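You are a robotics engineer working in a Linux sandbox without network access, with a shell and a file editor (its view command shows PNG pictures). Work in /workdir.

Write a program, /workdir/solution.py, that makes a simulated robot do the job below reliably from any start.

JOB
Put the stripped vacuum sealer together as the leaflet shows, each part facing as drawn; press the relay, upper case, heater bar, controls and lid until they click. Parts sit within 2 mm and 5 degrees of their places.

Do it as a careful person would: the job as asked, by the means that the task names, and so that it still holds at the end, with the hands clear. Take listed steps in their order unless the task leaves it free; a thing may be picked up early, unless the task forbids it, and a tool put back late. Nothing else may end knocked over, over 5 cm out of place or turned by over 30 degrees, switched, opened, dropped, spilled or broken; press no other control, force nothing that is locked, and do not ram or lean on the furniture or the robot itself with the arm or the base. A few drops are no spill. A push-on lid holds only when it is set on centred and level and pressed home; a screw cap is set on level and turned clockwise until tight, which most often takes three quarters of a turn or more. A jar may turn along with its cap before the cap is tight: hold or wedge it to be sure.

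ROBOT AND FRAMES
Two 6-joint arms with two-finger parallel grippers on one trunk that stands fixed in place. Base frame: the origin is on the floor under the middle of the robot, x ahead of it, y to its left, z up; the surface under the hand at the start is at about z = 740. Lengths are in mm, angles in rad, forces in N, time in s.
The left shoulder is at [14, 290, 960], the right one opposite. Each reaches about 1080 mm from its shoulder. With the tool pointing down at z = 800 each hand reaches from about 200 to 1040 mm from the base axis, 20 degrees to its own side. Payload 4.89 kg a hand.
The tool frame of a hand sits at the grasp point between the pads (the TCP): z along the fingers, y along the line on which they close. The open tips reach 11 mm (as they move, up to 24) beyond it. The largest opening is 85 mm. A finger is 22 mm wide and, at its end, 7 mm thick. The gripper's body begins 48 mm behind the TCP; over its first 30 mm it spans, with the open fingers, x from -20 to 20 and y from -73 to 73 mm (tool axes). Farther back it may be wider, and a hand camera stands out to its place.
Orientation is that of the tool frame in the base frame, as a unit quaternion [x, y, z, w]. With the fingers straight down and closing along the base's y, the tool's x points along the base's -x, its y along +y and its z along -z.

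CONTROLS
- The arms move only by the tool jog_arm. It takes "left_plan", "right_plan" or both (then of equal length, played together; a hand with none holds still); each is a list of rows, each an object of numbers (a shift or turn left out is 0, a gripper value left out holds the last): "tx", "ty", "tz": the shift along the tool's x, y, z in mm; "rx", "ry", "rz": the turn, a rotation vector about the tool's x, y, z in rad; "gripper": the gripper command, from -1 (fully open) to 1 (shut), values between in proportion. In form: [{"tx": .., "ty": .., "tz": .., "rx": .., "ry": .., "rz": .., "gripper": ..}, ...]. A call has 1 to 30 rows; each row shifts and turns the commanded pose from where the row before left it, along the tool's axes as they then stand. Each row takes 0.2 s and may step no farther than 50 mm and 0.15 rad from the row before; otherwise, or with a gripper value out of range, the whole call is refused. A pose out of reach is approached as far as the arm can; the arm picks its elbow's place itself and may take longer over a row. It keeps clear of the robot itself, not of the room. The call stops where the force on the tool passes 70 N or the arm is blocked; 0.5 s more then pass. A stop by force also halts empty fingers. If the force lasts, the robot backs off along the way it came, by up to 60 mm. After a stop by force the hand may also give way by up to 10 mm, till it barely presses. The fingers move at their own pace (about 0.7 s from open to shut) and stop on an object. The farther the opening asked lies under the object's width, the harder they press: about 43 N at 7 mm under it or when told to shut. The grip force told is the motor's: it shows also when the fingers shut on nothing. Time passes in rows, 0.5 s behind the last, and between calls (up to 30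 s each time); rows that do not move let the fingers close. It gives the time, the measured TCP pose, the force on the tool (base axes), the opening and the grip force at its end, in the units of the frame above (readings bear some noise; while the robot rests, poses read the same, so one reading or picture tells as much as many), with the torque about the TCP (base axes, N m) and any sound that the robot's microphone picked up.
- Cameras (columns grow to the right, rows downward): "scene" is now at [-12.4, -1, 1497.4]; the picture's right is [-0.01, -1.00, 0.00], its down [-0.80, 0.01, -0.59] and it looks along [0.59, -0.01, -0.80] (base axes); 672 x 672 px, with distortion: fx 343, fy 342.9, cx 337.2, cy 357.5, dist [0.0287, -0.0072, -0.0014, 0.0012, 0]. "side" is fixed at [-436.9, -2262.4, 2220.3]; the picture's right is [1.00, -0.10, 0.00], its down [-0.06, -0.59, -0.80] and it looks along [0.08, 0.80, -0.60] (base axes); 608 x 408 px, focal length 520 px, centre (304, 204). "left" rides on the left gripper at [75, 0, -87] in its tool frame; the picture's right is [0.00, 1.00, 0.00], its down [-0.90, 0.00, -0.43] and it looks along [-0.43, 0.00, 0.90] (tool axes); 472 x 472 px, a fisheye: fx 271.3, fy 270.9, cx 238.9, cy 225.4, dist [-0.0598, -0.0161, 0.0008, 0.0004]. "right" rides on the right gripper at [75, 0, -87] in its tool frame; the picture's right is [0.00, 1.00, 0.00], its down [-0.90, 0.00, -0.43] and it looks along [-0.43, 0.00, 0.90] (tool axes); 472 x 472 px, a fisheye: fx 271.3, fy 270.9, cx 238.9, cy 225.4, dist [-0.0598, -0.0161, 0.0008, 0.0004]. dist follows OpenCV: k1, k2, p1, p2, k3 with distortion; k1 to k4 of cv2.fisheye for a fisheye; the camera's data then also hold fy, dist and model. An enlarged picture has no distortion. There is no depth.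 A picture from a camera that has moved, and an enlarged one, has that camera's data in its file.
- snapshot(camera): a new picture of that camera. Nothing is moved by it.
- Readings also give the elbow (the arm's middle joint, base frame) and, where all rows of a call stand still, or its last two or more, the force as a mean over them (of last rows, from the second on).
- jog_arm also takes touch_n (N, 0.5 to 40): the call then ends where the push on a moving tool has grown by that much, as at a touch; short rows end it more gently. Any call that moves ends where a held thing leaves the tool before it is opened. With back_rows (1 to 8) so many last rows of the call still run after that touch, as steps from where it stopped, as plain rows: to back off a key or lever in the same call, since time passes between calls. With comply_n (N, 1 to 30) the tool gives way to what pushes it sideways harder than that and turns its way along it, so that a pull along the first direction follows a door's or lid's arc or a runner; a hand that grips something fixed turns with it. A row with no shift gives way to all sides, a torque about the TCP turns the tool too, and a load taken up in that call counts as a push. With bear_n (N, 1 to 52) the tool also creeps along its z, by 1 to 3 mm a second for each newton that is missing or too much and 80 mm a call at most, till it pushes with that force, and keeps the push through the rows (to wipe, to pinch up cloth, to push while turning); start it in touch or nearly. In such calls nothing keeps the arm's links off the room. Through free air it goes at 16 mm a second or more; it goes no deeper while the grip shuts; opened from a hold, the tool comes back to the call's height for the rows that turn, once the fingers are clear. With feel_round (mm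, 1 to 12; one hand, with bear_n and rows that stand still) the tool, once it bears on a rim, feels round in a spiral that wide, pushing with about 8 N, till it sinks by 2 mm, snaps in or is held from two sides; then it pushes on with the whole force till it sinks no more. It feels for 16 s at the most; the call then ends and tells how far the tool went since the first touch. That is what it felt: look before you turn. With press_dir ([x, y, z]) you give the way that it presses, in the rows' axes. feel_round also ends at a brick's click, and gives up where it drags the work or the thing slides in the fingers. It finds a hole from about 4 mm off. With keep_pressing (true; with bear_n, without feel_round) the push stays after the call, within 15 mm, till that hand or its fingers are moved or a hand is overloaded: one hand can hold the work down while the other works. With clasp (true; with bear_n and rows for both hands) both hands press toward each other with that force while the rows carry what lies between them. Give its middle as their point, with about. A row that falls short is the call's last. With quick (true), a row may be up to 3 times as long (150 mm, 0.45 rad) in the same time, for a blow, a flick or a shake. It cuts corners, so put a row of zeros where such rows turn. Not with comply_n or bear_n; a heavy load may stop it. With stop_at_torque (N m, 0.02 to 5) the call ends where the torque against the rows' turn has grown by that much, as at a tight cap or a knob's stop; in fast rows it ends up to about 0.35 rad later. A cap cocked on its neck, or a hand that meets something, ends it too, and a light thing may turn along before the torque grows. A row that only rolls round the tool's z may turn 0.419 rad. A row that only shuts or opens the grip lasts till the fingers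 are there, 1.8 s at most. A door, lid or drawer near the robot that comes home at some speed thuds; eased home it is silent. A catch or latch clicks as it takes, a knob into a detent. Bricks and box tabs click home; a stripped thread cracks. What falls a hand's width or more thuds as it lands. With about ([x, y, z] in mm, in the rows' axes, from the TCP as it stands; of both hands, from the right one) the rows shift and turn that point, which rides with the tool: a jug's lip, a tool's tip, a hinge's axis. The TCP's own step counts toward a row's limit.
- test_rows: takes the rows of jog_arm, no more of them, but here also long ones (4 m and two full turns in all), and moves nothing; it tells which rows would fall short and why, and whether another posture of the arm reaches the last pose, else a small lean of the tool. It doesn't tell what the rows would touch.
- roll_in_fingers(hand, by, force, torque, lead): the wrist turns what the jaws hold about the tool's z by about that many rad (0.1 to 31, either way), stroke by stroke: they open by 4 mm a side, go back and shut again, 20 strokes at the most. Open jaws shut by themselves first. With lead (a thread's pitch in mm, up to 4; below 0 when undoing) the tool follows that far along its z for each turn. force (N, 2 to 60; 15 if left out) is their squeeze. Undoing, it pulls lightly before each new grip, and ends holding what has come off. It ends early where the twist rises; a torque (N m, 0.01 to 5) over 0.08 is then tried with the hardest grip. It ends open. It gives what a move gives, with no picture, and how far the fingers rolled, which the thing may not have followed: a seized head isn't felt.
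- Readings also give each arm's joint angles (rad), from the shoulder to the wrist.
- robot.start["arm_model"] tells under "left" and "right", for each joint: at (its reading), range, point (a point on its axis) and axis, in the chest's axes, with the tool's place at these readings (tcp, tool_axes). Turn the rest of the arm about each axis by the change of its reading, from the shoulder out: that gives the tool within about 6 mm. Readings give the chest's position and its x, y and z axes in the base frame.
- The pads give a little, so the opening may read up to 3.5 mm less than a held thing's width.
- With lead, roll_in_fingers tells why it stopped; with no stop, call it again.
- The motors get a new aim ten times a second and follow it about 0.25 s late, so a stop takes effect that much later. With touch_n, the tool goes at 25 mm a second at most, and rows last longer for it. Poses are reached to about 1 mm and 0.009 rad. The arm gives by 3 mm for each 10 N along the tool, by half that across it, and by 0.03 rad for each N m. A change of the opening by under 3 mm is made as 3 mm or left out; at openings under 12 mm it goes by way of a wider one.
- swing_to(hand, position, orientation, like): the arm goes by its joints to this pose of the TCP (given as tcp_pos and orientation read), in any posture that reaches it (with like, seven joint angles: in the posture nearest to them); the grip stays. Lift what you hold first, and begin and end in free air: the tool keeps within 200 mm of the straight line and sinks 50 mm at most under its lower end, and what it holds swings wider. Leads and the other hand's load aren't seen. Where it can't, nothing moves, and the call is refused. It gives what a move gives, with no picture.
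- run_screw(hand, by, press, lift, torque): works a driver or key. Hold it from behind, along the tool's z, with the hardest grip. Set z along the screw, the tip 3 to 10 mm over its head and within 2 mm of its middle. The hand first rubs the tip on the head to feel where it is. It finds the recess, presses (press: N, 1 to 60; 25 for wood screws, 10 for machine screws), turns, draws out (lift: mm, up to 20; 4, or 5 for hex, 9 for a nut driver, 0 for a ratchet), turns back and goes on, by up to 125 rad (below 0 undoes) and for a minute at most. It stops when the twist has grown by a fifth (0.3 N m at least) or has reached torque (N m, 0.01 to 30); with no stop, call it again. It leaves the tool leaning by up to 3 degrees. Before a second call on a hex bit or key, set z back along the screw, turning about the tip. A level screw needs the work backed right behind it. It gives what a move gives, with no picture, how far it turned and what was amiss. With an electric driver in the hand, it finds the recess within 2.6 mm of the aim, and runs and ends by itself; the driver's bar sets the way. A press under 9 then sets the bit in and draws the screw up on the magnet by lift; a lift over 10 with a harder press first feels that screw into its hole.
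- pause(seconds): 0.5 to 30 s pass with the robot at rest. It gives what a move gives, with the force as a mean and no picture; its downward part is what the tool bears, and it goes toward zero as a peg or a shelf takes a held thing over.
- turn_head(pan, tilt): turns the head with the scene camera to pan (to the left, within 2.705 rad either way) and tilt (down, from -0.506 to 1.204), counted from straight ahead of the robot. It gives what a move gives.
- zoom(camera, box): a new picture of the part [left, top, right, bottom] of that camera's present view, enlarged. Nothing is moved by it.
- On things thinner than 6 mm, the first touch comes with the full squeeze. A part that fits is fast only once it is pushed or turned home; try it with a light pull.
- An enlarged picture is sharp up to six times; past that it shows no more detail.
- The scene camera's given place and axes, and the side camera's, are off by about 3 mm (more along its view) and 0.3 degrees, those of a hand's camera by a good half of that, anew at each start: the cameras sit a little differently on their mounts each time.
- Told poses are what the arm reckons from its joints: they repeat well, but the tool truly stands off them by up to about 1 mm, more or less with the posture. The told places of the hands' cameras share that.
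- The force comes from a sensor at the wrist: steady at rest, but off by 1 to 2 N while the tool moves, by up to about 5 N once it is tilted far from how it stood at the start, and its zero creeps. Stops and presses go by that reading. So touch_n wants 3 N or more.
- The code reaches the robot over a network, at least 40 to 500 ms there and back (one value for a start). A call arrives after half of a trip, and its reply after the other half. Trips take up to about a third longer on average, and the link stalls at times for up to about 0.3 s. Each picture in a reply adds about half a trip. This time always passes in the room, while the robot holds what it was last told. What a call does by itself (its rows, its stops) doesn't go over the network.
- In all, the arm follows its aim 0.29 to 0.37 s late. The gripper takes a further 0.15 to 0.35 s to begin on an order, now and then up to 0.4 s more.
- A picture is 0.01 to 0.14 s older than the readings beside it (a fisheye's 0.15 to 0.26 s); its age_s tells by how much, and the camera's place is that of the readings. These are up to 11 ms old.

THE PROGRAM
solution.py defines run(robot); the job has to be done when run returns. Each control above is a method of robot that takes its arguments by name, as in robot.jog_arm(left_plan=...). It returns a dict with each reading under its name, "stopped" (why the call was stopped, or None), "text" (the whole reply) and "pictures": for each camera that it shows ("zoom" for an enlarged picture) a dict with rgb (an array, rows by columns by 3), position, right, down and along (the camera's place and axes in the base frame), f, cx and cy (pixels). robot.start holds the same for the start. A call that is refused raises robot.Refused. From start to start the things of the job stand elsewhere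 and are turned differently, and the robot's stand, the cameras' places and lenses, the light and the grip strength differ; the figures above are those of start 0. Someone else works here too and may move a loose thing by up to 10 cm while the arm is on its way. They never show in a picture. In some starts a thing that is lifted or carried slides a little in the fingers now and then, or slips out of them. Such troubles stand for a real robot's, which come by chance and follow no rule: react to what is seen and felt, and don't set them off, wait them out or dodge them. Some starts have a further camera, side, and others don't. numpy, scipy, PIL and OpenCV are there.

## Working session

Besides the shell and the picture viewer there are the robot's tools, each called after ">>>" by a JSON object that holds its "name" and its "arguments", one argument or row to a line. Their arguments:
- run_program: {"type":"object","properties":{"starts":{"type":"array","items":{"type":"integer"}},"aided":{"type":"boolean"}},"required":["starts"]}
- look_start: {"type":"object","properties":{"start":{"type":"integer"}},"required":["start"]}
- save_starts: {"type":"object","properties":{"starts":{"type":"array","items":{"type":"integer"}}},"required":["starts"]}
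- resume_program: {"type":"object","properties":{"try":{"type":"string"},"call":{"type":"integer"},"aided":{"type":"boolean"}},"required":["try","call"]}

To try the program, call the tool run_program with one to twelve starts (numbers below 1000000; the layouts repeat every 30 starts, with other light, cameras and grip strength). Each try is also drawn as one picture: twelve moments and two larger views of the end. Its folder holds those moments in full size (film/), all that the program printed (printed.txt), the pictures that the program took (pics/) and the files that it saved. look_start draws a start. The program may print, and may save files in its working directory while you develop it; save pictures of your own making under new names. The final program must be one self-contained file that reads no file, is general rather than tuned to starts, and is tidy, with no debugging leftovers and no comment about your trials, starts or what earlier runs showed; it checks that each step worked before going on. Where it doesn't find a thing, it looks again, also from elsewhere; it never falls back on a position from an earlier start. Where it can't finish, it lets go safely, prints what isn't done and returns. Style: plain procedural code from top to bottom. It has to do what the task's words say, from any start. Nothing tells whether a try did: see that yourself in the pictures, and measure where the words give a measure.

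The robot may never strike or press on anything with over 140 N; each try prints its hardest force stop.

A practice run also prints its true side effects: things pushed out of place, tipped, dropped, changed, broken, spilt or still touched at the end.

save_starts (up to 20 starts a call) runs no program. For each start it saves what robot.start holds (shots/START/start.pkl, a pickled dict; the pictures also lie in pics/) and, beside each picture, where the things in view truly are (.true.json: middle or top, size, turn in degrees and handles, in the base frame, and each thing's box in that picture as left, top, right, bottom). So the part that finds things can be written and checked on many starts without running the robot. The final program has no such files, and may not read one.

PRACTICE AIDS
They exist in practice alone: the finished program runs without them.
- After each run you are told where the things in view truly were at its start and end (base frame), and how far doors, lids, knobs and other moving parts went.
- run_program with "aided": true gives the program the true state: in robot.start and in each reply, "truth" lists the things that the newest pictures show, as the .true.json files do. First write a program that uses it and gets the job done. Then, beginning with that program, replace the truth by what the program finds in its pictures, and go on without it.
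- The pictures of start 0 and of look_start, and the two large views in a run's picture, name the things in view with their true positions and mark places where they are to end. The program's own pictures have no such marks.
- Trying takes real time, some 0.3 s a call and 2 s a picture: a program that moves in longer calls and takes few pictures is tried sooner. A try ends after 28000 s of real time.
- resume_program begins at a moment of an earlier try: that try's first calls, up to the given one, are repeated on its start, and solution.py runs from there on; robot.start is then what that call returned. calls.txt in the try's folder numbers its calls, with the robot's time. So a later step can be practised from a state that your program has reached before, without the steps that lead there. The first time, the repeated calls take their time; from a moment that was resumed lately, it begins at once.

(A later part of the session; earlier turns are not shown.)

```bash
cd /workdir; awk '/^== lid/{f=1} f' runs/052_start63/log.txt | grep -v "best v" | cut -c1-260 | head -230
```

```text
== lid (call 643, 1489 s real)
   #645 t1231 r n7  -> [494.6 -83.2 948.5] y1.9 t0.4 F[0.2, 0.7, -0.1] w70.0/0 
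     sightings v164 ['0.60', '0.32', '0.32', '0.30', '0.23', '0.21']
  located lower case [494.6 -84.5 740.0 | 0.0 0.0 -87.9] [494.56 -84.48 778.  ]
  HITCH? all in place True
  plan 4.7 left 56 70 seat
   #650 t1245 r n17  -> [ 420.8 -660.2 1034. ] y0.2 t0.2 F[0.4, 0.9, -0.1] w70.0/0 
   #651 t1246 r n3  -> [ 419.7 -660.  1029.8] y0.2 t0.2 F[0.5, 0.7, 0.4] w70.0/0 
   #653 t1251 l n17  -> [526.5 137.6 884.7] y-10.4 t0.1 F[0.6, 0.5, -0.6] w70.0/0 
     sightings v167 ['0.60', '0.46', '0.43', '0.41', '0.39', '0.36']
  located lid [524.6 138.3 740.0 | -0.0 0.0 -10.2] [525.72 144.35 752.7 ]
  plan 4.7 left 56 70 seat
   #658 t1256 l n6  -> [524.7 138.8 816.8] y-10.4 t0.1 F[0.3, 0.7, -0.5] w70.0/0 
   #659 t1260 l n13 {'touch_n': 8} -> [525.  138.4 777.4] y-10.4 t0.1 F[0.3, 0.6, -0.2] w70.0/0 
   #660 t1261 l n1  -> [525.1 138.4 777.6] y-10.4 t0.1 F[0.7, 0.6, 0.1] w56.8/32 
  held [0.4 0.2 37.6 | 180.0 0.1 179.7] vs plan [0.5 0.2 0.8 | 0.0 -0.1 -0.3]
   #664 t1266 l n15  -> [463.1 -84.6 864.1] y-87.7 t0.6 F[0.6, 0.8, -0.8] w45.9/0 stopped in row 14 (left hand): the held thing left the tool; the commanded pose is now the measured one
 HITCH the left hand was stopped on its way
   #665 t1267 l n1  -> [463.2 -84.7 890.1] y-87.7 t0.6 F[0.6, 0.6, -1.1] w45.9/0 
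   #667 t1272 l n19  -> [ 470.3  329.4 1220. ] y-0.1 t-0.0 F[0.5, 0.8, -0.9] w70.0/0 
   #669 t1276 r n13  -> [ 469.1 -328.3 1218.4] y0.2 t0.1 F[0.1, 0.8, 0.0] w70.0/0 
     sightings v172 ['0.28', '0.26', '0.26', '0.21', '0.20', '0.19'] [471.4 -51.3 788.7 | 8.9 -1.7 -73.7] []
  believe [469.4 -51.5 789.5 | 0.0 -0.0 -73.6]
 survey ('high',) lower case [495. -84.]; lid [475. -50.]
  plan 42.3 right 56.0 70.0 fetch
   #679 t1314 l n13  -> [ 420.1  659.7 1030.6] y-0.1 t-0.0 F[0.6, 1.0, -0.5] w70.3/0 
   #681 t1319 r n19  -> [467.9 -53.6 934.2] y106.6 t0.3 F[0.4, 0.4, 0.2] w70.0/0 
   #682 t1320 r n3  -> [469.3 -51.6 936.3] y106.6 t0.3 F[-0.1, 0.6, 0.2] w70.0/0 
     sightings v173 ['0.49', '0.48', '0.43', '0.36', '0.36', '0.35'] [486.7 -8.9 740.0 | 0.0 0.0 -58.1] []
 HITCH the lid lies elsewhere
   #684 t1327 r n1  -> [469.3 -51.7 936.2] y106.6 t0.3 F[-0.1, 0.7, 0.1] w70.0/0 
  plan 766.8 left 56.0 70.0 fetch
   #686 t1333 r n24  -> [ 422.2 -659.2 1033.7] y0.1 t0.0 F[0.3, 0.7, 0.1] w70.0/0 
   #687 t1334 r n3  -> [ 420.2 -660.3 1030.7] y0.2 t0.0 F[0.7, 0.9, 0.7] w70.0/0 
   #689 t1340 l n21  -> [486.1  -9.1 887.4] y-58.0 t0.2 F[0.8, 0.5, -0.6] w70.0/0 
     sightings v174 ['0.45', '0.37', '0.29', '0.27', '0.15', '0.15'] [465.7 -47.9 740.0 | 0.0 -0.0 -72.9] []
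 HITCH the lid lies elsewhere
   #691 t1347 l n1  -> [486.3  -8.9 890.5] y-58.0 t0.2 F[0.2, 0.7, -1.1] w70.3/0 
  plan 706.7 right 56 70 fetch
   #693 t1352 l n20  -> [ 420.3  660.  1030.2] y-0.1 t0.0 F[0.6, 1.1, -0.9] w70.0/0 
   #695 t1357 r n19  -> [460.7 -40.8 881.8] y-72.8 t-0.2 F[0.0, 0.8, 0.6] w70.0/0 
   #696 t1359 r n3  -> [462.9 -40.9 887.3] y-72.8 t-0.2 F[0.3, 0.8, 0.2] w70.0/0 
     sightings v175 ['0.43', '0.41', '0.38', '0.25', '0.24', '0.23'] [468.1 -43.4 740.0 | 0.0 -0.0 -71.4] []
   #698 t1366 r n4  -> [420.9 -54.2 897.7] y-72.8 t-0.2 F[0.7, 1.0, 0.4] w70.0/0 
  triangulated [461.9 -50.4 796.6 | -2.2 -11.9 -77.6] [467.75 -46.45 808.75]
  located lid [461.9 -50.4 796.6 | -2.2 -11.9 -77.6] [467.75 -46.45 808.75]
  plan 49.1 right 56.0 70.0 fetch
   #701 t1371 r n7  -> [462.8 -42.5 877.7] y-77.8 t-12.0 F[0.6, 0.6, 0.7] w70.0/0 
   #702 t1374 r n12 {'touch_n': 8} -> [460.8 -42.4 839. ] y-77.8 t-12.0 F[0.5, 0.9, 0.9] w70.0/0 
     borne -1.0
   #704 t1379 r n8 {'touch_n': 4} -> [461.8 -43.6 832. ] y-77.8 t-12.0 F[0.6, 0.6, 1.2] w70.0/0 
   #705 t1381 r n1  -> [461.8 -43.6 832. ] y-77.8 t-12.0 F[0.3, 0.7, 1.2] w38.0/0 
   #706 t1383 r n1  -> [461.8 -43.6 832. ] y-77.8 t-12.0 F[0.4, 0.6, 1.2] w70.0/0 
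 HITCH the lid was not between the fingers
   #707 t1384 r n2  -> [461.6 -43.2 890.1] y-77.9 t-11.9 F[0.7, 0.7, 0.0] w70.0/0 
   #709 t1389 r n20  -> [ 422.7 -659.1 1034.2] y0.2 t0.2 F[0.7, 1.1, 0.6] w70.0/0 
   #710 t1391 r n3  -> [ 421.  -659.7 1029.6] y0.2 t0.2 F[0.6, 1.1, 0.9] w70.0/0 
   #712 t1396 l n21  -> [463.9 -83.4 958.8] y-89.6 t0.0 F[0.8, 1.1, -0.4] w70.0/0 
     sightings v177 ['0.42', '0.39', '0.38', '0.36', '0.25', '0.25'] [458.9 -39.7 740.0 | 0.0 0.0 -73.3] []
  believe [458.9 -39.7 740.0 | -0.0 -0.0 -73.3]
  plan 664.8 left 56 70 fetch
   #716 t1418 l n31  -> [456.6 -32.4 886.1] y106.7 t0.0 F[0.4, 0.4, -0.4] w70.0/0 
     sightings v178 ['0.51', '0.50', '0.50', '0.48', '0.47', '0.37'] [481.8 -8.2 740.0 | -0.0 0.0 -56.7] []
 HITCH the lid lies elsewhere
   #718 t1426 l n1  -> [456.7 -32.4 890.3] y106.7 t0.0 F[0.5, 0.9, -0.9] w70.3/0 
  plan 775.6 right 56.0 70.0 fetch
   #720 t1432 l n26  -> [ 418.1  659.5 1029.9] y0.1 t-0.1 F[0.6, 0.0, -1.1] w70.0/0 
   #722 t1437 r n19  -> [478.9  -8.9 882.9] y-56.5 t-0.3 F[0.4, 0.6, 0.1] w70.0/0 
   #723 t1438 r n3  -> [481.7  -7.9 887.2] y-56.5 t-0.3 F[0.3, 1.1, 0.1] w70.0/0 
     sightings v179 ['0.34', '0.25', '0.25', '0.20', '0.18', '0.16'] [450.4 -50.1 740.0 | 0.0 0.0 -78.2] []
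 HITCH the lid lies elsewhere
   #725 t1445 r n1  -> [482.2  -8.  890.4] y-56.5 t-0.3 F[0.5, 1.0, -0.3] w70.0/0 
  plan 626.3 left 56.0 70.0 fetch
   #727 t1450 r n18  -> [ 422.7 -660.3 1034.3] y0.2 t0.1 F[0.4, 1.4, 0.5] w70.0/0 
   #728 t1452 r n3  -> [ 419.8 -659.3 1029.8] y0.2 t0.1 F[0.6, 1.0, 0.4] w70.0/0 
   #730 t1457 l n21  -> [452.8 -49.9 886. ] y-77.9 t0.2 F[0.6, 0.3, -0.5] w70.0/0 
     sightings v180 ['0.33', '0.33', '0.31', '0.28', '0.26', '0.24'] [463.1 -40.3 740.0 | -0.0 0.0 -72.9] []
   #732 t1465 l n4  -> [497.3 -40.6 896.2] y-77.9 t0.2 F[0.3, 0.3, -0.6] w70.0/0 
  triangulated [457.9 -60.3 796.7 | 1.4 7.0 -82.3] [463.8  -61.12 809.43]
  located lid [457.9 -60.3 796.7 | 1.4 7.0 -82.3] [463.8  -61.12 809.43]
  plan 56.0 left 56.0 70.0 fetch
   #735 t1470 l n6  -> [456.8 -64.8 879.2] y-82.0 t6.8 F[1.0, 0.4, -0.8] w70.0/0 
   #736 t1474 l n13 {'touch_n': 8} -> [457.8 -65.3 839.3] y-82.0 t6.8 F[0.9, -0.1, -1.1] w70.0/0 
     borne 1.0
   #738 t1479 l n8 {'touch_n': 4} -> [458.  -65.5 832.1] y-82.0 t6.8 F[0.8, 0.2, -0.5] w70.0/0 
   #739 t1480 l n1  -> [458.8 -65.6 832.9] y-82.0 t7.0 F[2.8, 0.1, 0.7] w38.9/2 
   #740 t1482 l n1  -> [457.7 -65.2 832.1] y-82.4 t6.9 F[0.9, 0.1, -1.0] w71.0/0 
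 HITCH the lid was not between the fingers
   #741 t1484 l n2  -> [457.5 -65.2 890.5] y-82.5 t6.8 F[1.1, 0.0, -1.5] w71.0/0 
   #743 t1489 l n23  -> [ 417.7  659.4 1030.3] y0.2 t0.1 F[-0.2, 0.0, -0.9] w71.0/0 
     sightings v182 ['0.38', '0.27', '0.24', '0.24', '0.23', '0.22'] [456.7 -53.1 786.6 | 18.2 -2.9 -79.9] []
  believe [470.9 -53.6 774.9 | -0.0 0.0 -74.5]
 survey ('aside',) lower case [495. -84.]; lid [477. -52.]
  plan 203.2 right 56 63 fetch
   #753 t1518 r n21  -> [466.5 -46.9 917.6] y105.6 t0.2 F[0.5, 1.3, 0.8] w70.0/0 
   #754 t1519 r n3  -> [468.5 -45.9 921.7] y105.6 t0.2 F[0.3, 1.5, 0.5] w70.0/0 
     sightings v183 ['0.52', '0.50', '0.46', '0.27', '0.26', '0.24'] [472.1 -14.0 740.0 | -0.0 0.0 -62.0] []
 HITCH the lid lies elsewhere
   #756 t1526 r n1  -> [468.5 -45.9 921.6] y105.6 t0.2 F[0.3, 1.5, 0.5] w70.0/0 
  plan 778.4 left 56.0 70.0 fetch
   #758 t1533 r n26  -> [ 422.8 -659.  1034.4] y0.1 t0.1 F[0.2, 1.3, 0.4] w70.0/0 
   #759 t1534 r n3  -> [ 420.6 -660.  1030.4] y0.2 t0.1 F[0.5, 1.3, 0.6] w70.0/0 
   #761 t1540 l n22  -> [471.1  -6.7 884.1] y-61.8 t0.0 F[0.5, 0.0, -0.8] w71.0/0 
     sightings v184 ['0.36', '0.28', '0.25', '0.20', '0.19', '0.17'] [451.9 -50.4 740.0 | -0.0 0.0 -77.8] []
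 HITCH the lid lies elsewhere
   #763 t1546 l n1  -> [471.3  -6.8 890.1] y-61.6 t0.0 F[0.2, 0.5, -0.7] w71.0/0 
  plan 672.3 right 56.0 70.0 fetch
   #765 t1552 l n21  -> [ 417.2  659.8 1029.2] y0.3 t-0.1 F[-0.3, 0.0, -0.9] w71.0/0 
   #767 t1557 r n21  -> [449.7 -51.1 883. ] y-77.7 t-0.5 F[0.4, 1.3, 0.6] w70.0/0 
   #768 t1559 r n3  -> [452.  -50.2 886. ] y-77.7 t-0.5 F[-0.4, 0.8, 0.3] w70.0/0 
     sightings v185 ['0.34', '0.33', '0.30', '0.24', '0.24', '0.18'] [457.9 -43.7 740.0 | 0.0 -0.0 -73.9] []
   #770 t1566 r n4  -> [407.4 -60.3 896.5] y-77.7 t-0.4 F[0.5, 1.2, 0.6] w70.0/0 
  triangulated [456.0 -52.6 782.9 | 13.9 -5.3 -79.7] [458.62 -50.82 796.6 ]
  located lid [456.0 -52.6 782.9 | 13.9 -5.3 -79.7] [458.62 -50.82 796.6 ]
  plan 70.2 right 56.0 70.0 fetch
   #773 t1577 r n16  -> [408.9 -60.2 834.2] y10.3 t0.3 F[0.0, 1.0, 0.7] w0.0/25 
   #774 t1580 r n12 {'touch_n': 8} -> [409.8 -60.7 794.5] y10.3 t0.3 F[0.3, 1.1, 0.7] w0.0/26 
   #775 t1582 r n12 {'touch_n': 6} -> [415.  -59.5 794.8] y10.3 t0.3 F[-0.3, 1.2, 0.3] w0.0/25 TOUCH 6 (
   #776 t1583 r n2  -> [411.6 -60.7 839.7] y10.3 t0.2 F[-0.3, 0.9, 0.0] w0.0/25 
 HITCH the lid needed more room
   #777 t1585 r n2  -> [412.5 -59.8 889.7] y10.3 t0.2 F[0.2, 0.8, 0.0] w0.0/25 
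  plan 71.8 left 56.0 70.0 fetch
   #779 t1590 r n21  -> [ 420.3 -660.  1033.4] y0.0 t0.1 F[0.3, 1.1, 0.2] w70.0/0 
   #780 t1592 r n3  -> [ 420.4 -659.7 1030.2] y0.0 t0.1 F[0.2, 0.9, 0.4] w70.0/0 
   #782 t1597 l n22  -> [450.  -43.7 926.9] y-78.0 t-0.2 F[0.4, 0.3, -0.4] w71.0/0 
   #783 t1599 l n3  -> [447.2 -44.7 925. ] y-78.1 t-0.2 F[0.8, 0.2, -0.5] w71.0/0 
     sightings v187 ['0.35', '0.31', '0.28', '0.28', '0.25', '0.24'] [462.6 -44.8 740.0 | 0.0 -0.0 -76.8] []
   #785 t1606 l n4  -> [491.4 -34.6 935.3] y-78.1 t-0.2 F[0.2, -0.3, -0.6] w71.0/0 
  triangulated [461.2 -52.1 781.4 | 18.1 -3.6 -81.7] [462.92 -50.92 795.3 ]
  located lid [461.2 -52.1 781.4 | 18.1 -3.6 -81.7] [462.92 -50.92 795.3 ]
  plan 67.8 left 56.0 70.0 fetch
   #788 t1612 l n8  -> [437.7 -54.3 859.9] y-80.3 t-4.1 F[1.0, -0.9, -1.8] w71.0/0 
   #789 t1616 l n12 {'touch_n': 8} -> [449.6 -52.2 823.1] y-80.3 t-4.1 F[0.6, -1.8, -1.7] w71.0/0 
     borne 1.4
   #791 t1620 l n8 {'touch_n': 4} -> [449.5 -51.9 815.1] y-80.3 t-4.1 F[0.0, -1.2, -1.5] w71.0/0 
   #792 t1622 l n1  -> [449.4 -51.8 815.2] y-80.3 t-4.1 F[-0.1, -1.2, -1.5] w57.8/32 
   #795 t1625 l n6  -> [448.5 -51.1 835.4] y-80.3 t-4.2 F[1.0, -1.4, -3.3] w57.8/32 
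     borne 3.5
   #797 t1629 l n4  -> [449.8 -51.8 875.7] y-80.3 t-4.2 F[0.4, -0.6, -3.2] w57.8/32 
  held [0.8 0.7 33.9 | 179.9 -0.6 -179.2] vs plan [0.4 0.7 -2.8 | 0.1 0.6 0.8]
   #799 t1634 l n16  -> [641.4 319.2 821.9] y-20.5 t-0.7 F[0.2, 0.4, -1.9] w57.8/31 
   #800 t1636 l n7 {'touch_n': 8} -> [642.8 318.1 803.4] y-20.5 t-0.8 F[0.3, -0.4, -2.0] w57.8/32 
   #801 t1643 l n42 {'touch_n': 4} -> [643.2 318.  775.2] y-20.5 t-1.1 F[0.1, -0.2, 1.2] w57.8/32 TOUCH 30 
   #802 t1645 l n1  -> [643.3 318.  775.2] y-20.5 t-0.7 F[0.4, -0.2, -0.6] w70.3/0 
   #803 t1646 l n2  -> [642.9 318.4 820.3] y-20.5 t-0.7 F[0.7, 0.1, -1.4] w70.3/0 
  put down
   #805 t1650 l n14  -> [496.4 -84.7 947.8] y2.5 t-0.3 F[0.9, 0.4, -0.9] w70.3/0 
     sightings v191 ['0.57', '0.31', '0.28', '0.28', '0.25', '0.20']
  located lower case [494.8 -84.3 740.0 | 0.0 -0.0 -87.9] [494.76 -84.33 778.  ]
  HITCH? all in place True
  plan 32.7 left 56 70 seat
   #810 t1667 l n25  -> [641.6 318.6 886.4] y158.5 t0.1 F[0.1, 0.0, -0.6] w70.3/0 
     sightings v194 ['0.58', '0.42', '0.38', '0.38', '0.37', '0.30'] [642.8 318.7 740.0 | -0.0 -0.0 -21.3] []
  located lid [642.9 318.7 740.0 | -0.0 -0.0 -21.1] [645.09 324.43 752.7 ]
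  plan 32.7 left 56 70 seat
   #815 t1673 l n6  -> [642.6 318.3 817.5] y159.0 t0.2 F[0.4, 0.5, -1.1] w70.3/0 
   #816 t1676 l n13 {'touch_n': 8} -> [642.9 318.4 776.6] y159.0 t0.2 F[0.4, 0.1, -0.3] w70.3/0 
   #817 t1678 l n1  -> [642.9 318.4 776.8] y159.0 t0.2 F[0.2, -0.1, -0.5] w57.1/31 
  held [-0.2 0.1 36.8 | 180.0 -0.2 0.1] vs plan [-0.0 0.1 0.0 | -0.0 -0.2 0.1]
   #821 t1683 l n14  -> [465.9 -86.1 865.3] y92.4 t0.3 F[0.5, 0.1, -2.0] w57.1/32 
   #823 t1689 l n16 {'touch_n': 6} -> [463.6 -85.9 823.2] y92.4 t0.3 F[0.7, 0.2, -1.1] w57.1/31 
   #826 t1692 l n1  -> [463.6 -85.9 823.2] y92.4 t0.3 F[0.5, 0.2, -1.5] w57.1/31 
      to go 10.8 off [0.3  0.06]
   #827 t1696 l n23 {'touch_n': 10} -> [463.5 -85.8 814.4] y92.4 t0.3 F[0.3, 0.1, 1.0] w57.1/31 TOUCH 15 
      to go 2.0 off [ 0.19 -0.14]
   #828 t1702 l n26 {'touch_n': 34} -> [463.4 -87.1 805. ] y92.3 t0.6 F[-0.6, 0.3, 1.5] w56.8/31 heard: snap | TOUCH 26 
      to go -7.4 off [ 1.64 -0.34]
   #829 t1704 l n1  -> [463.4 -86.2 805.1] y92.8 t0.5 F[0.1, -0.1, -0.9] w60.1/0 
   #830 t1705 l n1  -> [463.6 -86.  830.2] y92.8 t0.5 F[0.3, 0.0, -0.8] w60.1/0 
   #832 t1711 l n27  -> [ 416.1  659.9 1029.4] y0.2 t-0.1 F[0.6, -0.3, -1.0] w70.0/0 
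   #833 t1713 l n3  -> [ 420.2  659.6 1029.3] y0.2 t-0.1 F[0.1, -0.3, -0.4] w70.0/0 
end 1874 s real, 833 calls, 202 views
```

```bash
cd /workdir; ls dev; sed -n 1,119p src/d_hand.py; sed -n 160,260p src/d_hand.py
```

```text
a1.py
a2.py
a3.py
a4.py
b1.py
b2.py
b3.py
ba.py
build.sh
c1.py
c2.py
c3.py
c4.py
d1.py
d2.py
d3.py
d4.py
d5.py
d6.py
drop.py
dropbuild.sh
e1.py
e2.py
e3.py
e4.py
e5.py
e6.py
ed.py
f1.py
f2.py
f3.py
f4.py
hook.py
lib.py
m1.py
m10.py
m11.py
m12.py
m2.py
m3.pkl
m3.py
m4.py
m5.py
m6.py
m7.py
m8.py
m9.py
mont.py
p1.py
q.py
r1.py
rect.py
res.py
s.py
sd.sh
smoke.py
sq.sh
st.py
st2.py
st3.py
sv.py
t1.py
tuck.sh
upto.py
v.py
w.py
w2.py
w3.py
w4.py
w5.py
x1.py
x2.py
xlib.py


# ---------------------------------------------------------------- the hand and arm
# The hand's shape is given in its tool frame.

SIDE = {'left': 1, 'right': -1}
TURN_STEP = np.radians(0.5)
BALL = unit(box_points(np.zeros(3), np.ones(3), 0.9))
PAD_WIDTH, PAD_LENGTH, PAD_THICK, PAD_CORNER = 21.8, 37.2, 6.62, 4.6


def tip(opening):
    """How far the fingertips reach beyond the TCP."""
    return np.sqrt(57.5 ** 2 - (opening / 2 - 5.6) ** 2) - 33.2


def hand_boxes(opening):
    """Pads, their backs, knuckles, links, palm, body and camera, each as (x, y, length, width, low, high)."""
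    end, half = tip(opening), opening / 2
    finger = [(PAD_WIDTH, half, half + PAD_THICK, end - PAD_LENGTH, end),
              (15, half + PAD_THICK, half + 13.5, end - 38, end - 8),
              (27, half + 3, half + 34, end - 55, end - 38), (38, 0.6 * half + 3, 70, -100, end - 55)]
    return ([(0, s * (inner + outer) / 2, length, outer - inner, low, high)
             for s in (-1, 1) for length, inner, outer, low, high in finger]
            + [(0, 0, 40, 60, -92, -48), (0, 0, 80, 80, -200, -74), (80, 0, 38, 30, -125, -83)])


@lru_cache(64)
def hand_model(opening):
    """The fingers, with those edges of the pads that the hand's camera sees."""
    x, end, root = PAD_WIDTH / 2, tip(opening), tip(opening) - PAD_LENGTH
    bend, rim = end - PAD_CORNER, end - 0.725 * PAD_CORNER
    pieces = [block(*box, drawn=False) for box in hand_boxes(opening)[:-2]]
    for s in (-1, 1):
        inner, layer, outer = s * (opening / 2 + np.array([0, 1.6, PAD_THICK]))
        pieces += [lines([(x, y, root), (x, y, bend)], False, (1, 0, 0)) for y in (inner, layer, outer)]
        pieces += 3 * [lines([(x, inner, z), (x, outer, z)], False, (1, 0, 0)) for z in (root, rim)]
        pieces += [lines([(x - PAD_CORNER, inner, end), (PAD_CORNER - x, inner, end)], False, (0, -s, 0)),
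                   lines([(-x, inner, bend), (-x, inner, root)], False, (0, -s, 0))]
    return shape(pieces)


@lru_cache(64)
def hand_points(opening):
    return np.vstack([box_points(np.array([x, y, (low + high) / 2]), np.array([length, width, high - low]),
                                 8 if high > 0 else 18) for x, y, length, width, low, high in hand_boxes(opening)])


def tool_pose(place, yaw, tilt=0.0):
    """A pose with the fingers down, closing along a level line; a positive tilt raises the camera's side."""
    return pose(place, spin((0, 0, yaw)) @ np.diag([-1.0, 1, -1]) @ spin((0, tilt, 0)))


def yaw_and_tilt(frame):
    return np.arctan2(-frame[0, 1], frame[1, 1]), np.arctan2(frame[2, 0], -frame[2, 2])


def shoulder(hand):
    return np.array([60, 420 * SIDE[hand], 960])


def wrist(hand, frame):
    """For a tool pose: the wrist's three joints, how far the arm is stretched, and the last joint's roll."""
    base = shoulder(hand)
    outer = frame[:3, 3] - 242 * frame[:3, 2]
    out = (outer - base)[:2]
    bearing = np.arctan2(out[1], out[0]) + SIDE[hand] * np.arcsin(133.3 / max(np.linalg.norm(out), 134))
    across = np.array([-np.sin(bearing), np.cos(bearing), 0])
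    axis = unit(np.cross(frame[:3, 2], across))
    inner = outer - 100 * axis
    forearm = inner + 133.3 * SIDE[hand] * across
    return dict(joints=np.array([outer, inner, forearm]), stretch=np.linalg.norm(forearm - base),
                roll=np.arctan2(-axis @ frame[:3, 1], -axis @ frame[:3, 0]))


def wrist_points(hand, frame):
    return (wrist(hand, frame)['joints'][:, None] + 75 * BALL).reshape(-1, 3)


def between(hand, start, end, pace, turn):
    """Evenly spaced poses up to the end pose; the yaw goes round the way that the wrist allows."""
    first, last = (np.r_[frame[:3, 3], yaw_and_tilt(frame),
                         spin_of(inverse(tool_pose(0, *yaw_and_tilt(frame))) @ frame)] for frame in (start, end))
    change = last - first
    change[3] += 2 * np.pi * np.round((wrist(hand, end)['roll'] - wrist(hand, start)['roll'] - change[3]) / (2 * np.pi))
    angle = np.hypot(*change[3:5]) + np.linalg.norm(change[5:])
    count = int(max(np.linalg.norm(change[:3]) / pace, angle / turn)) + 1
    return [tool_pose(step[:3], *step[3:5]) @ pose(axes=spin(step[5:]))
            for step in np.linspace(first, first + change, count + 1)[1:]]


def rows_through(hand, start, frames, pace, turn):
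    path = [start]
    for frame in frames:
        path += between(hand, path[-1], frame, pace, turn)
    return [dict(zip(('tx', 'ty', 'tz', 'rx', 'ry', 'rz'), map(float, np.r_[step[:3, 3], spin_of(step)])))
            for step in (inverse(a) @ b for a, b in zip(path, path[1:]))]


# ---------------------------------------------------------------- moving and looking
# The job is a dict that holds the robot, its newest readings and all that has been found out.


class Hitch(Exception):
    """A step did not come off and has to be taken again."""


def here(job, hand):
    return pose(job['read'][hand + '_tcp_pos'], Rotation.from_quat(job['read'][hand + '_orientation']).as_matrix())


def aimed(job, hand):
    """The hand's pose, with the orientation that it was last given unless it has strayed from that."""
    now = here(job, hand)
    if np.linalg.norm(spin_of(job['aim'][hand].T @ now[:3, :3])) > 0.025:
        job['aim'][hand] = now[:3, :3]
    return pose(now[:3, 3], job['aim'][hand])


    return stopped


def in_reach(job, hand, frames):
    rows = rows_through(hand, aimed(job, hand), frames, 90, 0.3)
    return 'fall short' not in job['robot'].test_rows(**{hand + '_plan': rows[:30]})['text']


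def shift(job, hand, by, **options):
    """Go straight by whole millimetres, which is the step in which the arm settles."""
    return move(job, hand, [pose(np.round(by)) @ aimed(job, hand)], **options)


def trim(job, hand, frame, point=(0, 0, 0), **options):
    """A small move to a pose in the arm's own steps, which brings a point of the tool frame nearest to its place."""
    now, start = here(job, hand), aimed(job, hand)
    turn = spin(np.round(spin_of(frame @ inverse(now)) / TURN_STEP) * TURN_STEP)
    by = carry(frame, point) - turn @ now[:3, :3] @ point - now[:3, 3]
    return move(job, hand, [pose(start[:3, 3] + np.round(by), turn @ start[:3, :3])], **options)


def lens_pixels(lens, camera, points):
    """Where points lie in a camera's whole, distorted picture."""
    local = carry(inverse(camera), points).reshape(-1, 1, 3)
    local[..., 2] = np.maximum(local[..., 2], 1)
    matrix = np.array([[lens['f'], 0, lens['cx']], [0, lens.get('fy', lens['f']), lens['cy']], [0, 0, 1]])
    model = cv2.fisheye if lens.get('model') == 'fisheye' else cv2
    bend = np.array(lens.get('dist', np.zeros(4)), float)
    return model.projectPoints(local, np.zeros(3), np.zeros(3), matrix, bend)[0][:, 0]


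def enlarge(job, camera, middle, side):
    size = np.array(job['lens'][camera]['rgb'].shape[1::-1])
    side = int(np.clip(side, size.min() / 6 + 1, 0.72 * size.min()))
    left, top = (int(n) for n in np.clip(middle - side / 2, 0, size - side))
    return job['robot'].zoom(camera=camera, box=[left, top, left + side, top + side])['pictures']['zoom']


def look(job, hand, points, margin):
    """An enlarged view from the hand's camera that takes in the points and a margin round them."""
    camera = here(job, hand) @ job['mount'][hand]
    spread = np.vstack([points + margin * way for way in np.array([(1, 0, 0), (-1, 0, 0), (0, 1, 0), (0, -1, 0)])])
    lens = job['lens'][hand]
    pixels = np.clip(lens_pixels(lens, camera, spread), 0, lens['rgb'].shape[1::-1])
    low, high = pixels.min(0), pixels.max(0)
    return make_view(enlarge(job, hand, (low + high) / 2, max(high - low)), camera)


def is_long(model):
    return model['size'][0] > 150


def is_broad(model):
    return bool(is_long(model) and model['size'][1] > 30)


def study(job, hand, model, frame, margin):
    """Enlarged views of a part: of all of it and, if it is long, of the end under the camera."""
    corners = box_corners(model, frame)
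    nearest = np.argsort(np.linalg.norm(corners - (here(job, hand) @ job['mount'][hand])[:3, 3], axis=1))[:4]
    return [look(job, hand, corners, margin)] + ([look(job, hand, corners[nearest], 18)] if is_long(model) else [])


def fingers(job, hand):
    return hand_model(finger_gap(job, hand)), here(job, hand)


def calibrate(job, hand):
    """Find where the hand's camera truly sits by looking at the pads, and its tint by looking at the table."""
    picture = job['lens'][hand] = job['robot'].snapshot(camera=hand)['pictures'][hand]
    job['mount'][hand] = told = inverse(here(job, hand)) @ camera_frame(picture)
    job['cast'][hand] = colour_cast(picture['rgb'][40:240, 100:-100])
    model, tool = fingers(job, hand)
    views = [look(job, hand, carry(tool, model['points'][s * model['points'][:, 1] > 0]), 5) for s in (-1, 1)]
    found, merit = refine(views, model, tool, (5, 5, 6, 0.004, 0.004, 0.004))
    if merit > 0.7:
        job['mount'][hand] = inverse(found) @ tool @ told
    return merit > 0.7
```

```bash
cd /workdir; cat src/a_geom.py; cat dev/res.py; cat dev/dropbuild.sh; cat dev/build.sh
```

```text
from functools import lru_cache

import cv2
import numpy as np
from scipy.spatial.transform import Rotation

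# ---------------------------------------------------------------- poses


def spin(vector):
    return Rotation.from_rotvec(np.asarray(vector, float)).as_matrix()


def spin_of(matrix):
    return Rotation.from_matrix(matrix[:3, :3]).as_rotvec()


def pose(place=(0, 0, 0), axes=None):
    result = np.eye(4)
    result[:3, 3] = place
    if axes is not None:
        result[:3, :3] = axes
    return result


def flat(x, y, z, yaw=0.0):
    return pose((x, y, z), spin((0, 0, yaw)))


def carry(frame, points):
    return np.asarray(points, float) @ frame[:3, :3].T + frame[:3, 3]


def unit(vectors):
    return vectors / np.maximum(np.linalg.norm(vectors, axis=-1, keepdims=True), 1e-9)


inverse = np.linalg.inv
UP = np.array([0.0, 0, 1])

# ---------------------------------------------------------------- shapes
# A shape is a list of pieces. A piece has bounding planes (it hides what lies behind it), edges, or both.
# An edge is a row: its two ends, the normals of its two faces, and 1 where it shows as a crease.


def prism(rings, colour=None, drawn=True):
    """A convex solid through a stack of equally long, anticlockwise rings of points."""
    rings = np.asarray(rings, float)
    after = np.roll(rings, -1, 1)
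    count = rings.shape[1]
    walls = unit(np.cross(after[:-1] - rings[:-1] + after[1:] - rings[1:], rings[1:] - rings[:-1]))
    axis = unit(np.cross(rings[0, 1] - rings[0, 0], rings[0, 2] - rings[0, 1]))
    caps = np.tile(axis, (1, count, 1))
    layers = np.concatenate([-caps, walls, caps])
    around = np.concatenate([rings, after, layers[:-1], layers[1:]], -1).reshape(-1, 12)
    upward = np.concatenate([rings[:-1], rings[1:], np.roll(walls, 1, 1), walls], -1).reshape(-1, 12)
    edges = np.vstack([around, upward])
    edges = np.column_stack([edges, (edges[:, 6:9] * edges[:, 9:12]).sum(1) < 0.8])
    normals = np.vstack([walls.reshape(-1, 3), -axis, axis])
    anchors = np.vstack([rings[:-1].reshape(-1, 3), rings[0, 0], rings[-1, 0]])
    return dict(planes=np.column_stack([normals, (normals * anchors).sum(1)]), corners=rings.reshape(-1, 3),
                edges=edges if drawn else edges[:0], colour=colour)


def oblong(x, y, length, width, z, cut=0.0):
    a, b = length / 2, width / 2
    if not cut:
        return [(x + a, y - b, z), (x + a, y + b, z), (x - a, y + b, z), (x - a, y - b, z)]
    return [(x + u, y + v, z) for u, v in ((a, cut - b), (a, b - cut), (a - cut, b), (cut - a, b),
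                                           (-a, b - cut), (-a, cut - b), (cut - a, -b), (a - cut, -b))]


def block(x, y, length, width, low, high, colour=None, foot=0.0, head=0.0, cut=0.0, drawn=True):
    """An upright box, with chamfers round its foot and head and on its upright edges."""
    steps = ([(low, foot)] if foot else []) + [(low + foot, 0), (high - head, 0)] + ([(high, head)] if head else [])
    return prism([oblong(x, y, length - 2 * i, width - 2 * i, z, cut) for z, i in steps], colour, drawn)


def drum(x, y, steps, colour=None, lying=False):
    """A round solid through (height, radius) steps; a lying one has its axis along x, at (y, z) = (x, y)."""
    turns = np.arange(32) * np.pi / 16
    rings = np.array([np.column_stack([x + r * np.cos(turns), y + r * np.sin(turns), z + 0 * turns])
                      for z, r in steps])
    return prism(rings[..., [2, 0, 1]] if lying else rings, colour)


def lines(points, closed=True, normal=(0, 0, 1)):
    points = np.asarray(points, float)
    ends = np.column_stack([points, np.roll(points, -1, 0)])[:None if closed else -1]
    return dict(edges=np.column_stack([ends, np.tile([*normal, *normal, 1], (len(ends), 1))]))


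def circle(x, y, z, radius):
    turns = np.arange(16) * np.pi / 8
    return lines(np.column_stack([x + radius * np.cos(turns), y + radius * np.sin(turns), z + 0 * turns]))


def slab(x, y, length, width, low, high, holes, colour=None):
    """The hiding pieces of a plate with holes (x, y, length, width) right through it."""
    cuts = sorted({y - width / 2, y + width / 2} | {h[1] + s * h[3] / 2 for h in holes for s in (-1, 1)})
    pieces = []
    for near, far in zip(cuts, cuts[1:]):
        crossed = sorted(h for h in holes if abs((near + far) / 2 - h[1]) < h[3] / 2)
        ends = [x - length / 2] + [h[0] + s * h[2] / 2 for h in crossed for s in (-1, 1)] + [x + length / 2]
        pieces += [block((a + b) / 2, (near + far) / 2, b - a, far - near, low, high, colour, drawn=False)
                   for a, b in zip(ends[::2], ends[1::2])]
    return pieces


def recess(x, y, length, width, low, high):
    return [lines(oblong(x, y, length, width, z)) for z in (low, high)]


def hollow(x, y, length, width, inner_length, inner_width, low, high, colour=None, floor=None):
    """Four walls round a hole."""
    return ([dict(edges=block(x, y, length, width, low, high)['edges'])]
            + recess(x, y, inner_length, inner_width, low if floor is None else floor, high)
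            + slab(x, y, length, width, low, high, [(x, y, inner_length, inner_width)], colour))


def moved(piece, by):
    result = dict(piece, edges=piece['edges'] + np.r_[by, by, np.zeros(7)])
    if 'planes' in piece:
        normals = piece['planes'][:, :3]
        result.update(corners=piece['corners'] + by,
                      planes=np.column_stack([normals, piece['planes'][:, 3] + normals @ by]))
    return result


def shape(pieces):
    """Join the pieces and set points along their edges; those on long edges count for less."""
    solids = [p for p in pieces if 'planes' in p]
    edges = np.vstack([p['edges'] for p in pieces])
    lengths = np.linalg.norm(edges[:, 3:6] - edges[:, :3], axis=1)
    counts = np.maximum(np.round(lengths / np.clip(lengths / 8, 1.3, 5)), 1).astype(int)
    index = np.repeat(np.arange(len(edges)), counts)
    share = np.concatenate([(np.arange(n) + 0.5) / n for n in counts])
    rows = edges[index]
    corners = np.vstack([edges[:, :3], edges[:, 3:6]] + [p['corners'] for p in solids])
    return dict(edges=edges, index=index, share=share, solids=solids, corners=corners,
                points=rows[:, :3] + share[:, None] * (rows[:, 3:6] - rows[:, :3]),
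                ways=unit(rows[:, 3:6] - rows[:, :3]), faces=rows[:, 6:12].reshape(-1, 2, 3),
                crease=rows[:, 12] > 0, weight=np.minimum(lengths / 1.3, np.sqrt(12 / lengths)).clip(0, 1)[index],
                planes=np.vstack([p['planes'] for p in solids]),
                starts=np.cumsum([0] + [len(p['planes']) for p in solids[:-1]]),
                middle=(corners.min(0) + corners.max(0)) / 2, size=np.ptp(corners, axis=0))


def box_points(middle, size, spacing):
    steps = [np.linspace(-0.5, 0.5, int(extent / spacing) + 2) for extent in size]
    shares = np.stack(np.meshgrid(*steps), -1).reshape(-1, 3)
    return middle + size * shares[np.abs(shares).max(1) == 0.5]


def box_corners(model, frame, margin=0):
    return carry(frame, box_points(model['middle'], model['size'] + 2 * margin, 1e3))


def strike(model, origins, rays, swell=0.0):
    """How far each ray runs before it enters each solid of the model; infinite where it misses."""
    normals, offsets = model['planes'][:, :3], model['planes'][:, 3]
    rate = rays @ normals.T
    reach = (offsets + swell - origins @ normals.T) / np.where(np.abs(rate) < 1e-9, 1e-9, rate)
    enter = np.maximum(np.maximum.reduceat(np.where(rate <= -1e-9, reach, 0), model['starts'], 1), 0)
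    leave = np.minimum.reduceat(np.where(rate > -1e-9, reach, 1e9), model['starts'], 1)
    return np.where(leave > enter + 0.02, enter, np.inf)


def hidden(model, frame, points, eye):
    back = inverse(frame)
    points = carry(back, points)
    return np.isfinite(strike(model, points, unit(carry(back, eye) - points), -0.05)).any(1)


def in_sight(model, frame, eye, others=(), among=True):
    """The indices of the model's edge points that an eye sees, past the other (model, frame) pairs."""
    local = carry(inverse(frame), eye)
    facing = np.einsum('ijk,ik->ij', model['faces'], local - model['points']) > 0
    seen = np.flatnonzero(among & ((facing[:, 0] != facing[:, 1]) | (model['crease'] & facing.any(1))))
    for other, place in [(model, frame), *others]:
        seen = seen[~hidden(other, place, carry(frame, model['points'][seen]), eye)]
    return seen


# ---------------------------------------------------------------- fitting shapes to pictures
# A view holds a picture without distortion: image, f, centre and the camera's frame.

SCATTER = (np.arange(5000)[:, None] * 1.1127757 ** -np.arange(1.0, 7) + 0.5) % 1 - 0.5


def project(view, points):
    local = carry(inverse(view['frame']), points)
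    return view['f'] * local[..., :2] / np.maximum(local[..., 2:], 1) + view['centre']


def sample(image, pixels):
    where = pixels.astype(np.float32).reshape(len(pixels), -1, 2)
    found = cv2.remap(image, where, None, cv2.INTER_LINEAR, borderMode=cv2.BORDER_REPLICATE)
    return found.reshape(pixels.shape[:-1] + image.shape[2:])


def look_up(image, pixels):
    x, y = np.moveaxis(np.clip(np.round(pixels), 0, np.array(image.shape[1::-1]) - 1).astype(int), -1, 0)
    return image[y, x]


def within(view, pixels):
    return ((pixels > 4) & (pixels < np.array(view['image'].shape[1::-1]) - 5)).all(-1)


def edges_in(view, model, frame, others=()):
    """The visible edge points that lie within the picture: indices, places, pixels and pixel normals."""
    points = carry(frame, model['points'])
    pixels = project(view, points)
    seen = in_sight(model, frame, view['frame'][:3, 3], others, within(view, pixels))
    along = project(view, points[seen] + model['ways'][seen] @ frame[:3, :3].T) - pixels[seen]
    return seen, points[seen], pixels[seen], unit(along)[:, ::-1] * (1, -1)


def contrast(view, pixels, normals, reach):
    """How clear an edge there is, from 0 to 1, at each whole pixel across the given edge points."""
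    across = np.arange(-reach - 2, reach + 3)[None, :, None, None] * normals[:, None, None]
    along = np.array([-3, -1.5, 0, 1.5, 3])[None, None, :, None] * (normals[:, ::-1] * (1, -1))[:, None, None]
    profile = sample(view['image'], pixels[:, None, None] + across + along).mean(2)
    slope = np.linalg.norm(profile[:, 2:] - profile[:, :-2], axis=-1)
    before, own, after = slope[:, :-2], slope[:, 1:-1], slope[:, 2:]
    peak = (own >= before) & (own > after)
    offset = np.arange(-reach, reach + 1) + 0.5 * (after - before) / np.maximum(2 * own - before - after, 1e-6)
    return np.where(peak, own ** 2 / (own ** 2 + view['grain'] ** 2), 0), np.where(peak, offset, 0)


def match(view, pixels, normals, spread):
    """For each edge point, the offset of the likeliest edge in the picture and the trust in it."""
    clear, offset = contrast(view, pixels, normals, int(2.5 * spread) + 1)
    merit = clear * np.exp(-0.5 * (offset / spread) ** 2)
    best = (np.arange(len(pixels)), merit.argmax(1))
    return offset[best], merit[best]


def pull(view, points, normals, pivot):
    """How far each edge point moves across its edge, in pixels, for a shift in space and a turn about the pivot."""
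    local = carry(inverse(view['frame']), points)
    slope = np.column_stack([normals, -(normals * local[:, :2]).sum(1) / local[:, 2]])
    rows = (slope * view['f'] / local[:, 2:]) @ view['frame'][:3, :3].T
    return np.column_stack([rows, np.cross(points - pivot, rows)])


def nudge(frame, pivot, step):
    turn = spin(step[3:])
    return pose(pivot + step[:3] - turn @ pivot, turn) @ frame


def camera_frame(picture):
    return pose(picture['position'], spin(spin_of(np.column_stack([picture[k] for k in ('right', 'down', 'along')]))))


def make_view(picture, frame):
    image = cv2.GaussianBlur((picture['rgb'].astype(np.float32) + 8) ** 0.7, (0, 0), 0.8)
    slope = np.linalg.norm(cv2.blur(image[:, 2:] - image[:, :-2], (1, 7)), axis=-1)
    return dict(frame=frame, f=picture['f'], centre=np.array([picture['cx'], picture['cy']]) - 0.5,
                rgb=picture['rgb'], image=image, grain=3.5 * float(np.percentile(slope, 40)) + 0.1)


def pixel_size(view, point):
    return carry(inverse(view['frame']), point)[2] / view['f']


def fit(views, model, frame, doubt, spreads, others=(), axes=np.eye(3)):
    """Draw a pose onto the pictures' edges. Doubt is how far it may shift along and turn about the axes.
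    Gives the pose and the share of its edges that the pictures bear out."""
    first, merit = frame, 0.0
    basis = np.kron(np.eye(2), axes)
    stiffness = basis @ np.diag(np.asarray(doubt, float) ** -2) @ basis.T
    for spread in spreads:
        pivot = carry(frame, model['middle'])
        normal = stiffness.copy()
        drive = stiffness @ np.r_[carry(first, model['middle']) - pivot, spin_of(first @ inverse(frame))]
        merits, weights = [], []
        for view in views:
            seen, points, pixels, normals = edges_in(view, model, frame, others)
            if len(seen) < 4:
                continue
            size = pixel_size(view, points.mean(0))
            blur = max(spread / size, 1.1)
            offsets, support = match(view, pixels, normals, blur)
            rows = pull(view, points, normals, pivot)
            weight = support * model['weight'][seen] / blur ** 2
            normal += rows.T @ (rows * weight[:, None])
            drive += rows.T @ (weight * offsets)
            merits.append(support)
            weights.append(model['weight'][seen])
        if not merits:
            return frame, 0.0
        merit = float(np.average(np.concatenate(merits), weights=np.concatenate(weights)))
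        frame = nudge(frame, pivot, np.linalg.solve(normal, drive))
    return frame, merit


def scan(views, model, frame, reach, leeway, others, axes):
    """Of many poses within reach (shifts along and turns about the axes), the few whose edges match best."""
    pivot = carry(frame, model['middle'])
    steps = 2 * SCATTER * reach @ np.kron(np.eye(2), axes).T
    scores = np.zeros(len(steps))
    for view in views:
        seen, points, pixels, normals = edges_in(view, model, frame, others)
        some = slice(None, None, len(seen) // 700 + 1)
        if len(seen) >= 4:
            offsets = np.round(pull(view, points[some], normals[some], pivot) @ steps.T).astype(int).clip(-120, 120)
            most, blur = np.abs(offsets).max() + 2, max(leeway / pixel_size(view, points.mean(0)), 0.8)
            clear = contrast(view, pixels[some], normals[some], most)[0]
            eased = np.max([np.roll(clear, k, 1) * np.exp(-0.5 * (k / blur) ** 2)
                            for k in range(-int(2.5 * blur), int(2.5 * blur) + 1)], 0)
            scores += model['weight'][seen][some] @ np.take_along_axis(eased, offsets + most, 1)
    corners, found = box_corners(model, np.eye(4)), []
    for step in steps[np.argsort(-scores * (1 - 0.02 * (SCATTER ** 2).sum(1)))[:150]]:
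        tried = nudge(frame, pivot, step)
        if len(found) < 3 and all(np.abs(carry(tried - other, corners)).max() > 3 * leeway for other in found):
            found.append(tried)
    return found


def refine(views, model, frame, reach, others=(), axes=np.eye(3)):
    """The pose within reach of a given one that the views bear out best, and the share of its edges that they show."""
    reach = np.asarray(reach, float)
    doubt = np.maximum(reach, 1e-4) / 2
    return max((fit(views, model, start, doubt, (0.6, 0.45, 0.35, 0.25, 0.2, 0.15, 0.12), others, axes)
                for start in scan(views, model, frame, reach, 0.45, others, axes)), key=lambda entry: entry[1])
# usage: res.py RUN:CALL ...  -> appends to solution.py a begin() that resumes from the saved job state (chosen by the robot's time)
import sys,glob,pickle,base64,zlib,re
out={}
for a in sys.argv[1:]:
    run,call=a.split(':');call=int(call);d=glob.glob(f'/workdir/runs/{run}*')[0]
    st=pickle.loads(pickle.load(open(d+'/log.pkl','rb'))['states'][call])
    for k,l in st['lens'].items(): st['lens'][k]=dict(l,rgb=l['rgb'].shape)
    if 'foreign' not in st: st['foreign']=st.pop('backdrop')
    t=[float(m[2]) for m in re.finditer(r'#(\d+) t(\d+) ',open(d+'/log.txt').read()) if int(m[1])<=call][-1]
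    out[t]=(call,base64.b64encode(zlib.compress(pickle.dumps(st))).decode())
open('/workdir/solution.py','a').write(f'''
import base64 as _b64, zlib as _zl
_STATES = {out!r}
def begin(job):
    _N[0], b = _STATES[min(_STATES, key=lambda t: abs(t - job['read']['t']))]
    job.update(_pk.loads(_zl.decompress(_b64.b64decode(b))))
    for l in job['lens'].values(): l['rgb'] = np.zeros(l['rgb'], np.uint8)
    build(job)
''')
print(list(out))
#!/bin/bash
# dropbuild.sh 'SEED=1;TIMES=1;...'  (append the drop harness to solution.py)
cd /workdir; sed -i "s/print(f'{hitch}; trying again')/pass/" solution.py
(echo "DROP_KINDS=[s['kind'] for s in SEATS];SEED=1;TIMES=1;LOWER=0.1;FROM=0.15"; echo "$1"; cat dev/drop.py) >> solution.py
python3 -m py_compile solution.py && python3 -c "
import os; os.chdir('/tmp'); exec(open('/workdir/solution.py').read()); print('ok')"
#!/bin/bash
cd /workdir; cat src/*.py > solution.py
if [ "$1" != final ]; then cat dev/hook.py >> solution.py; [ -n "$1" ] && echo "$1" >> solution.py; fi
python3 -m pyflakes solution.py 2>/dev/null | head; python3 -m py_compile solution.py
```

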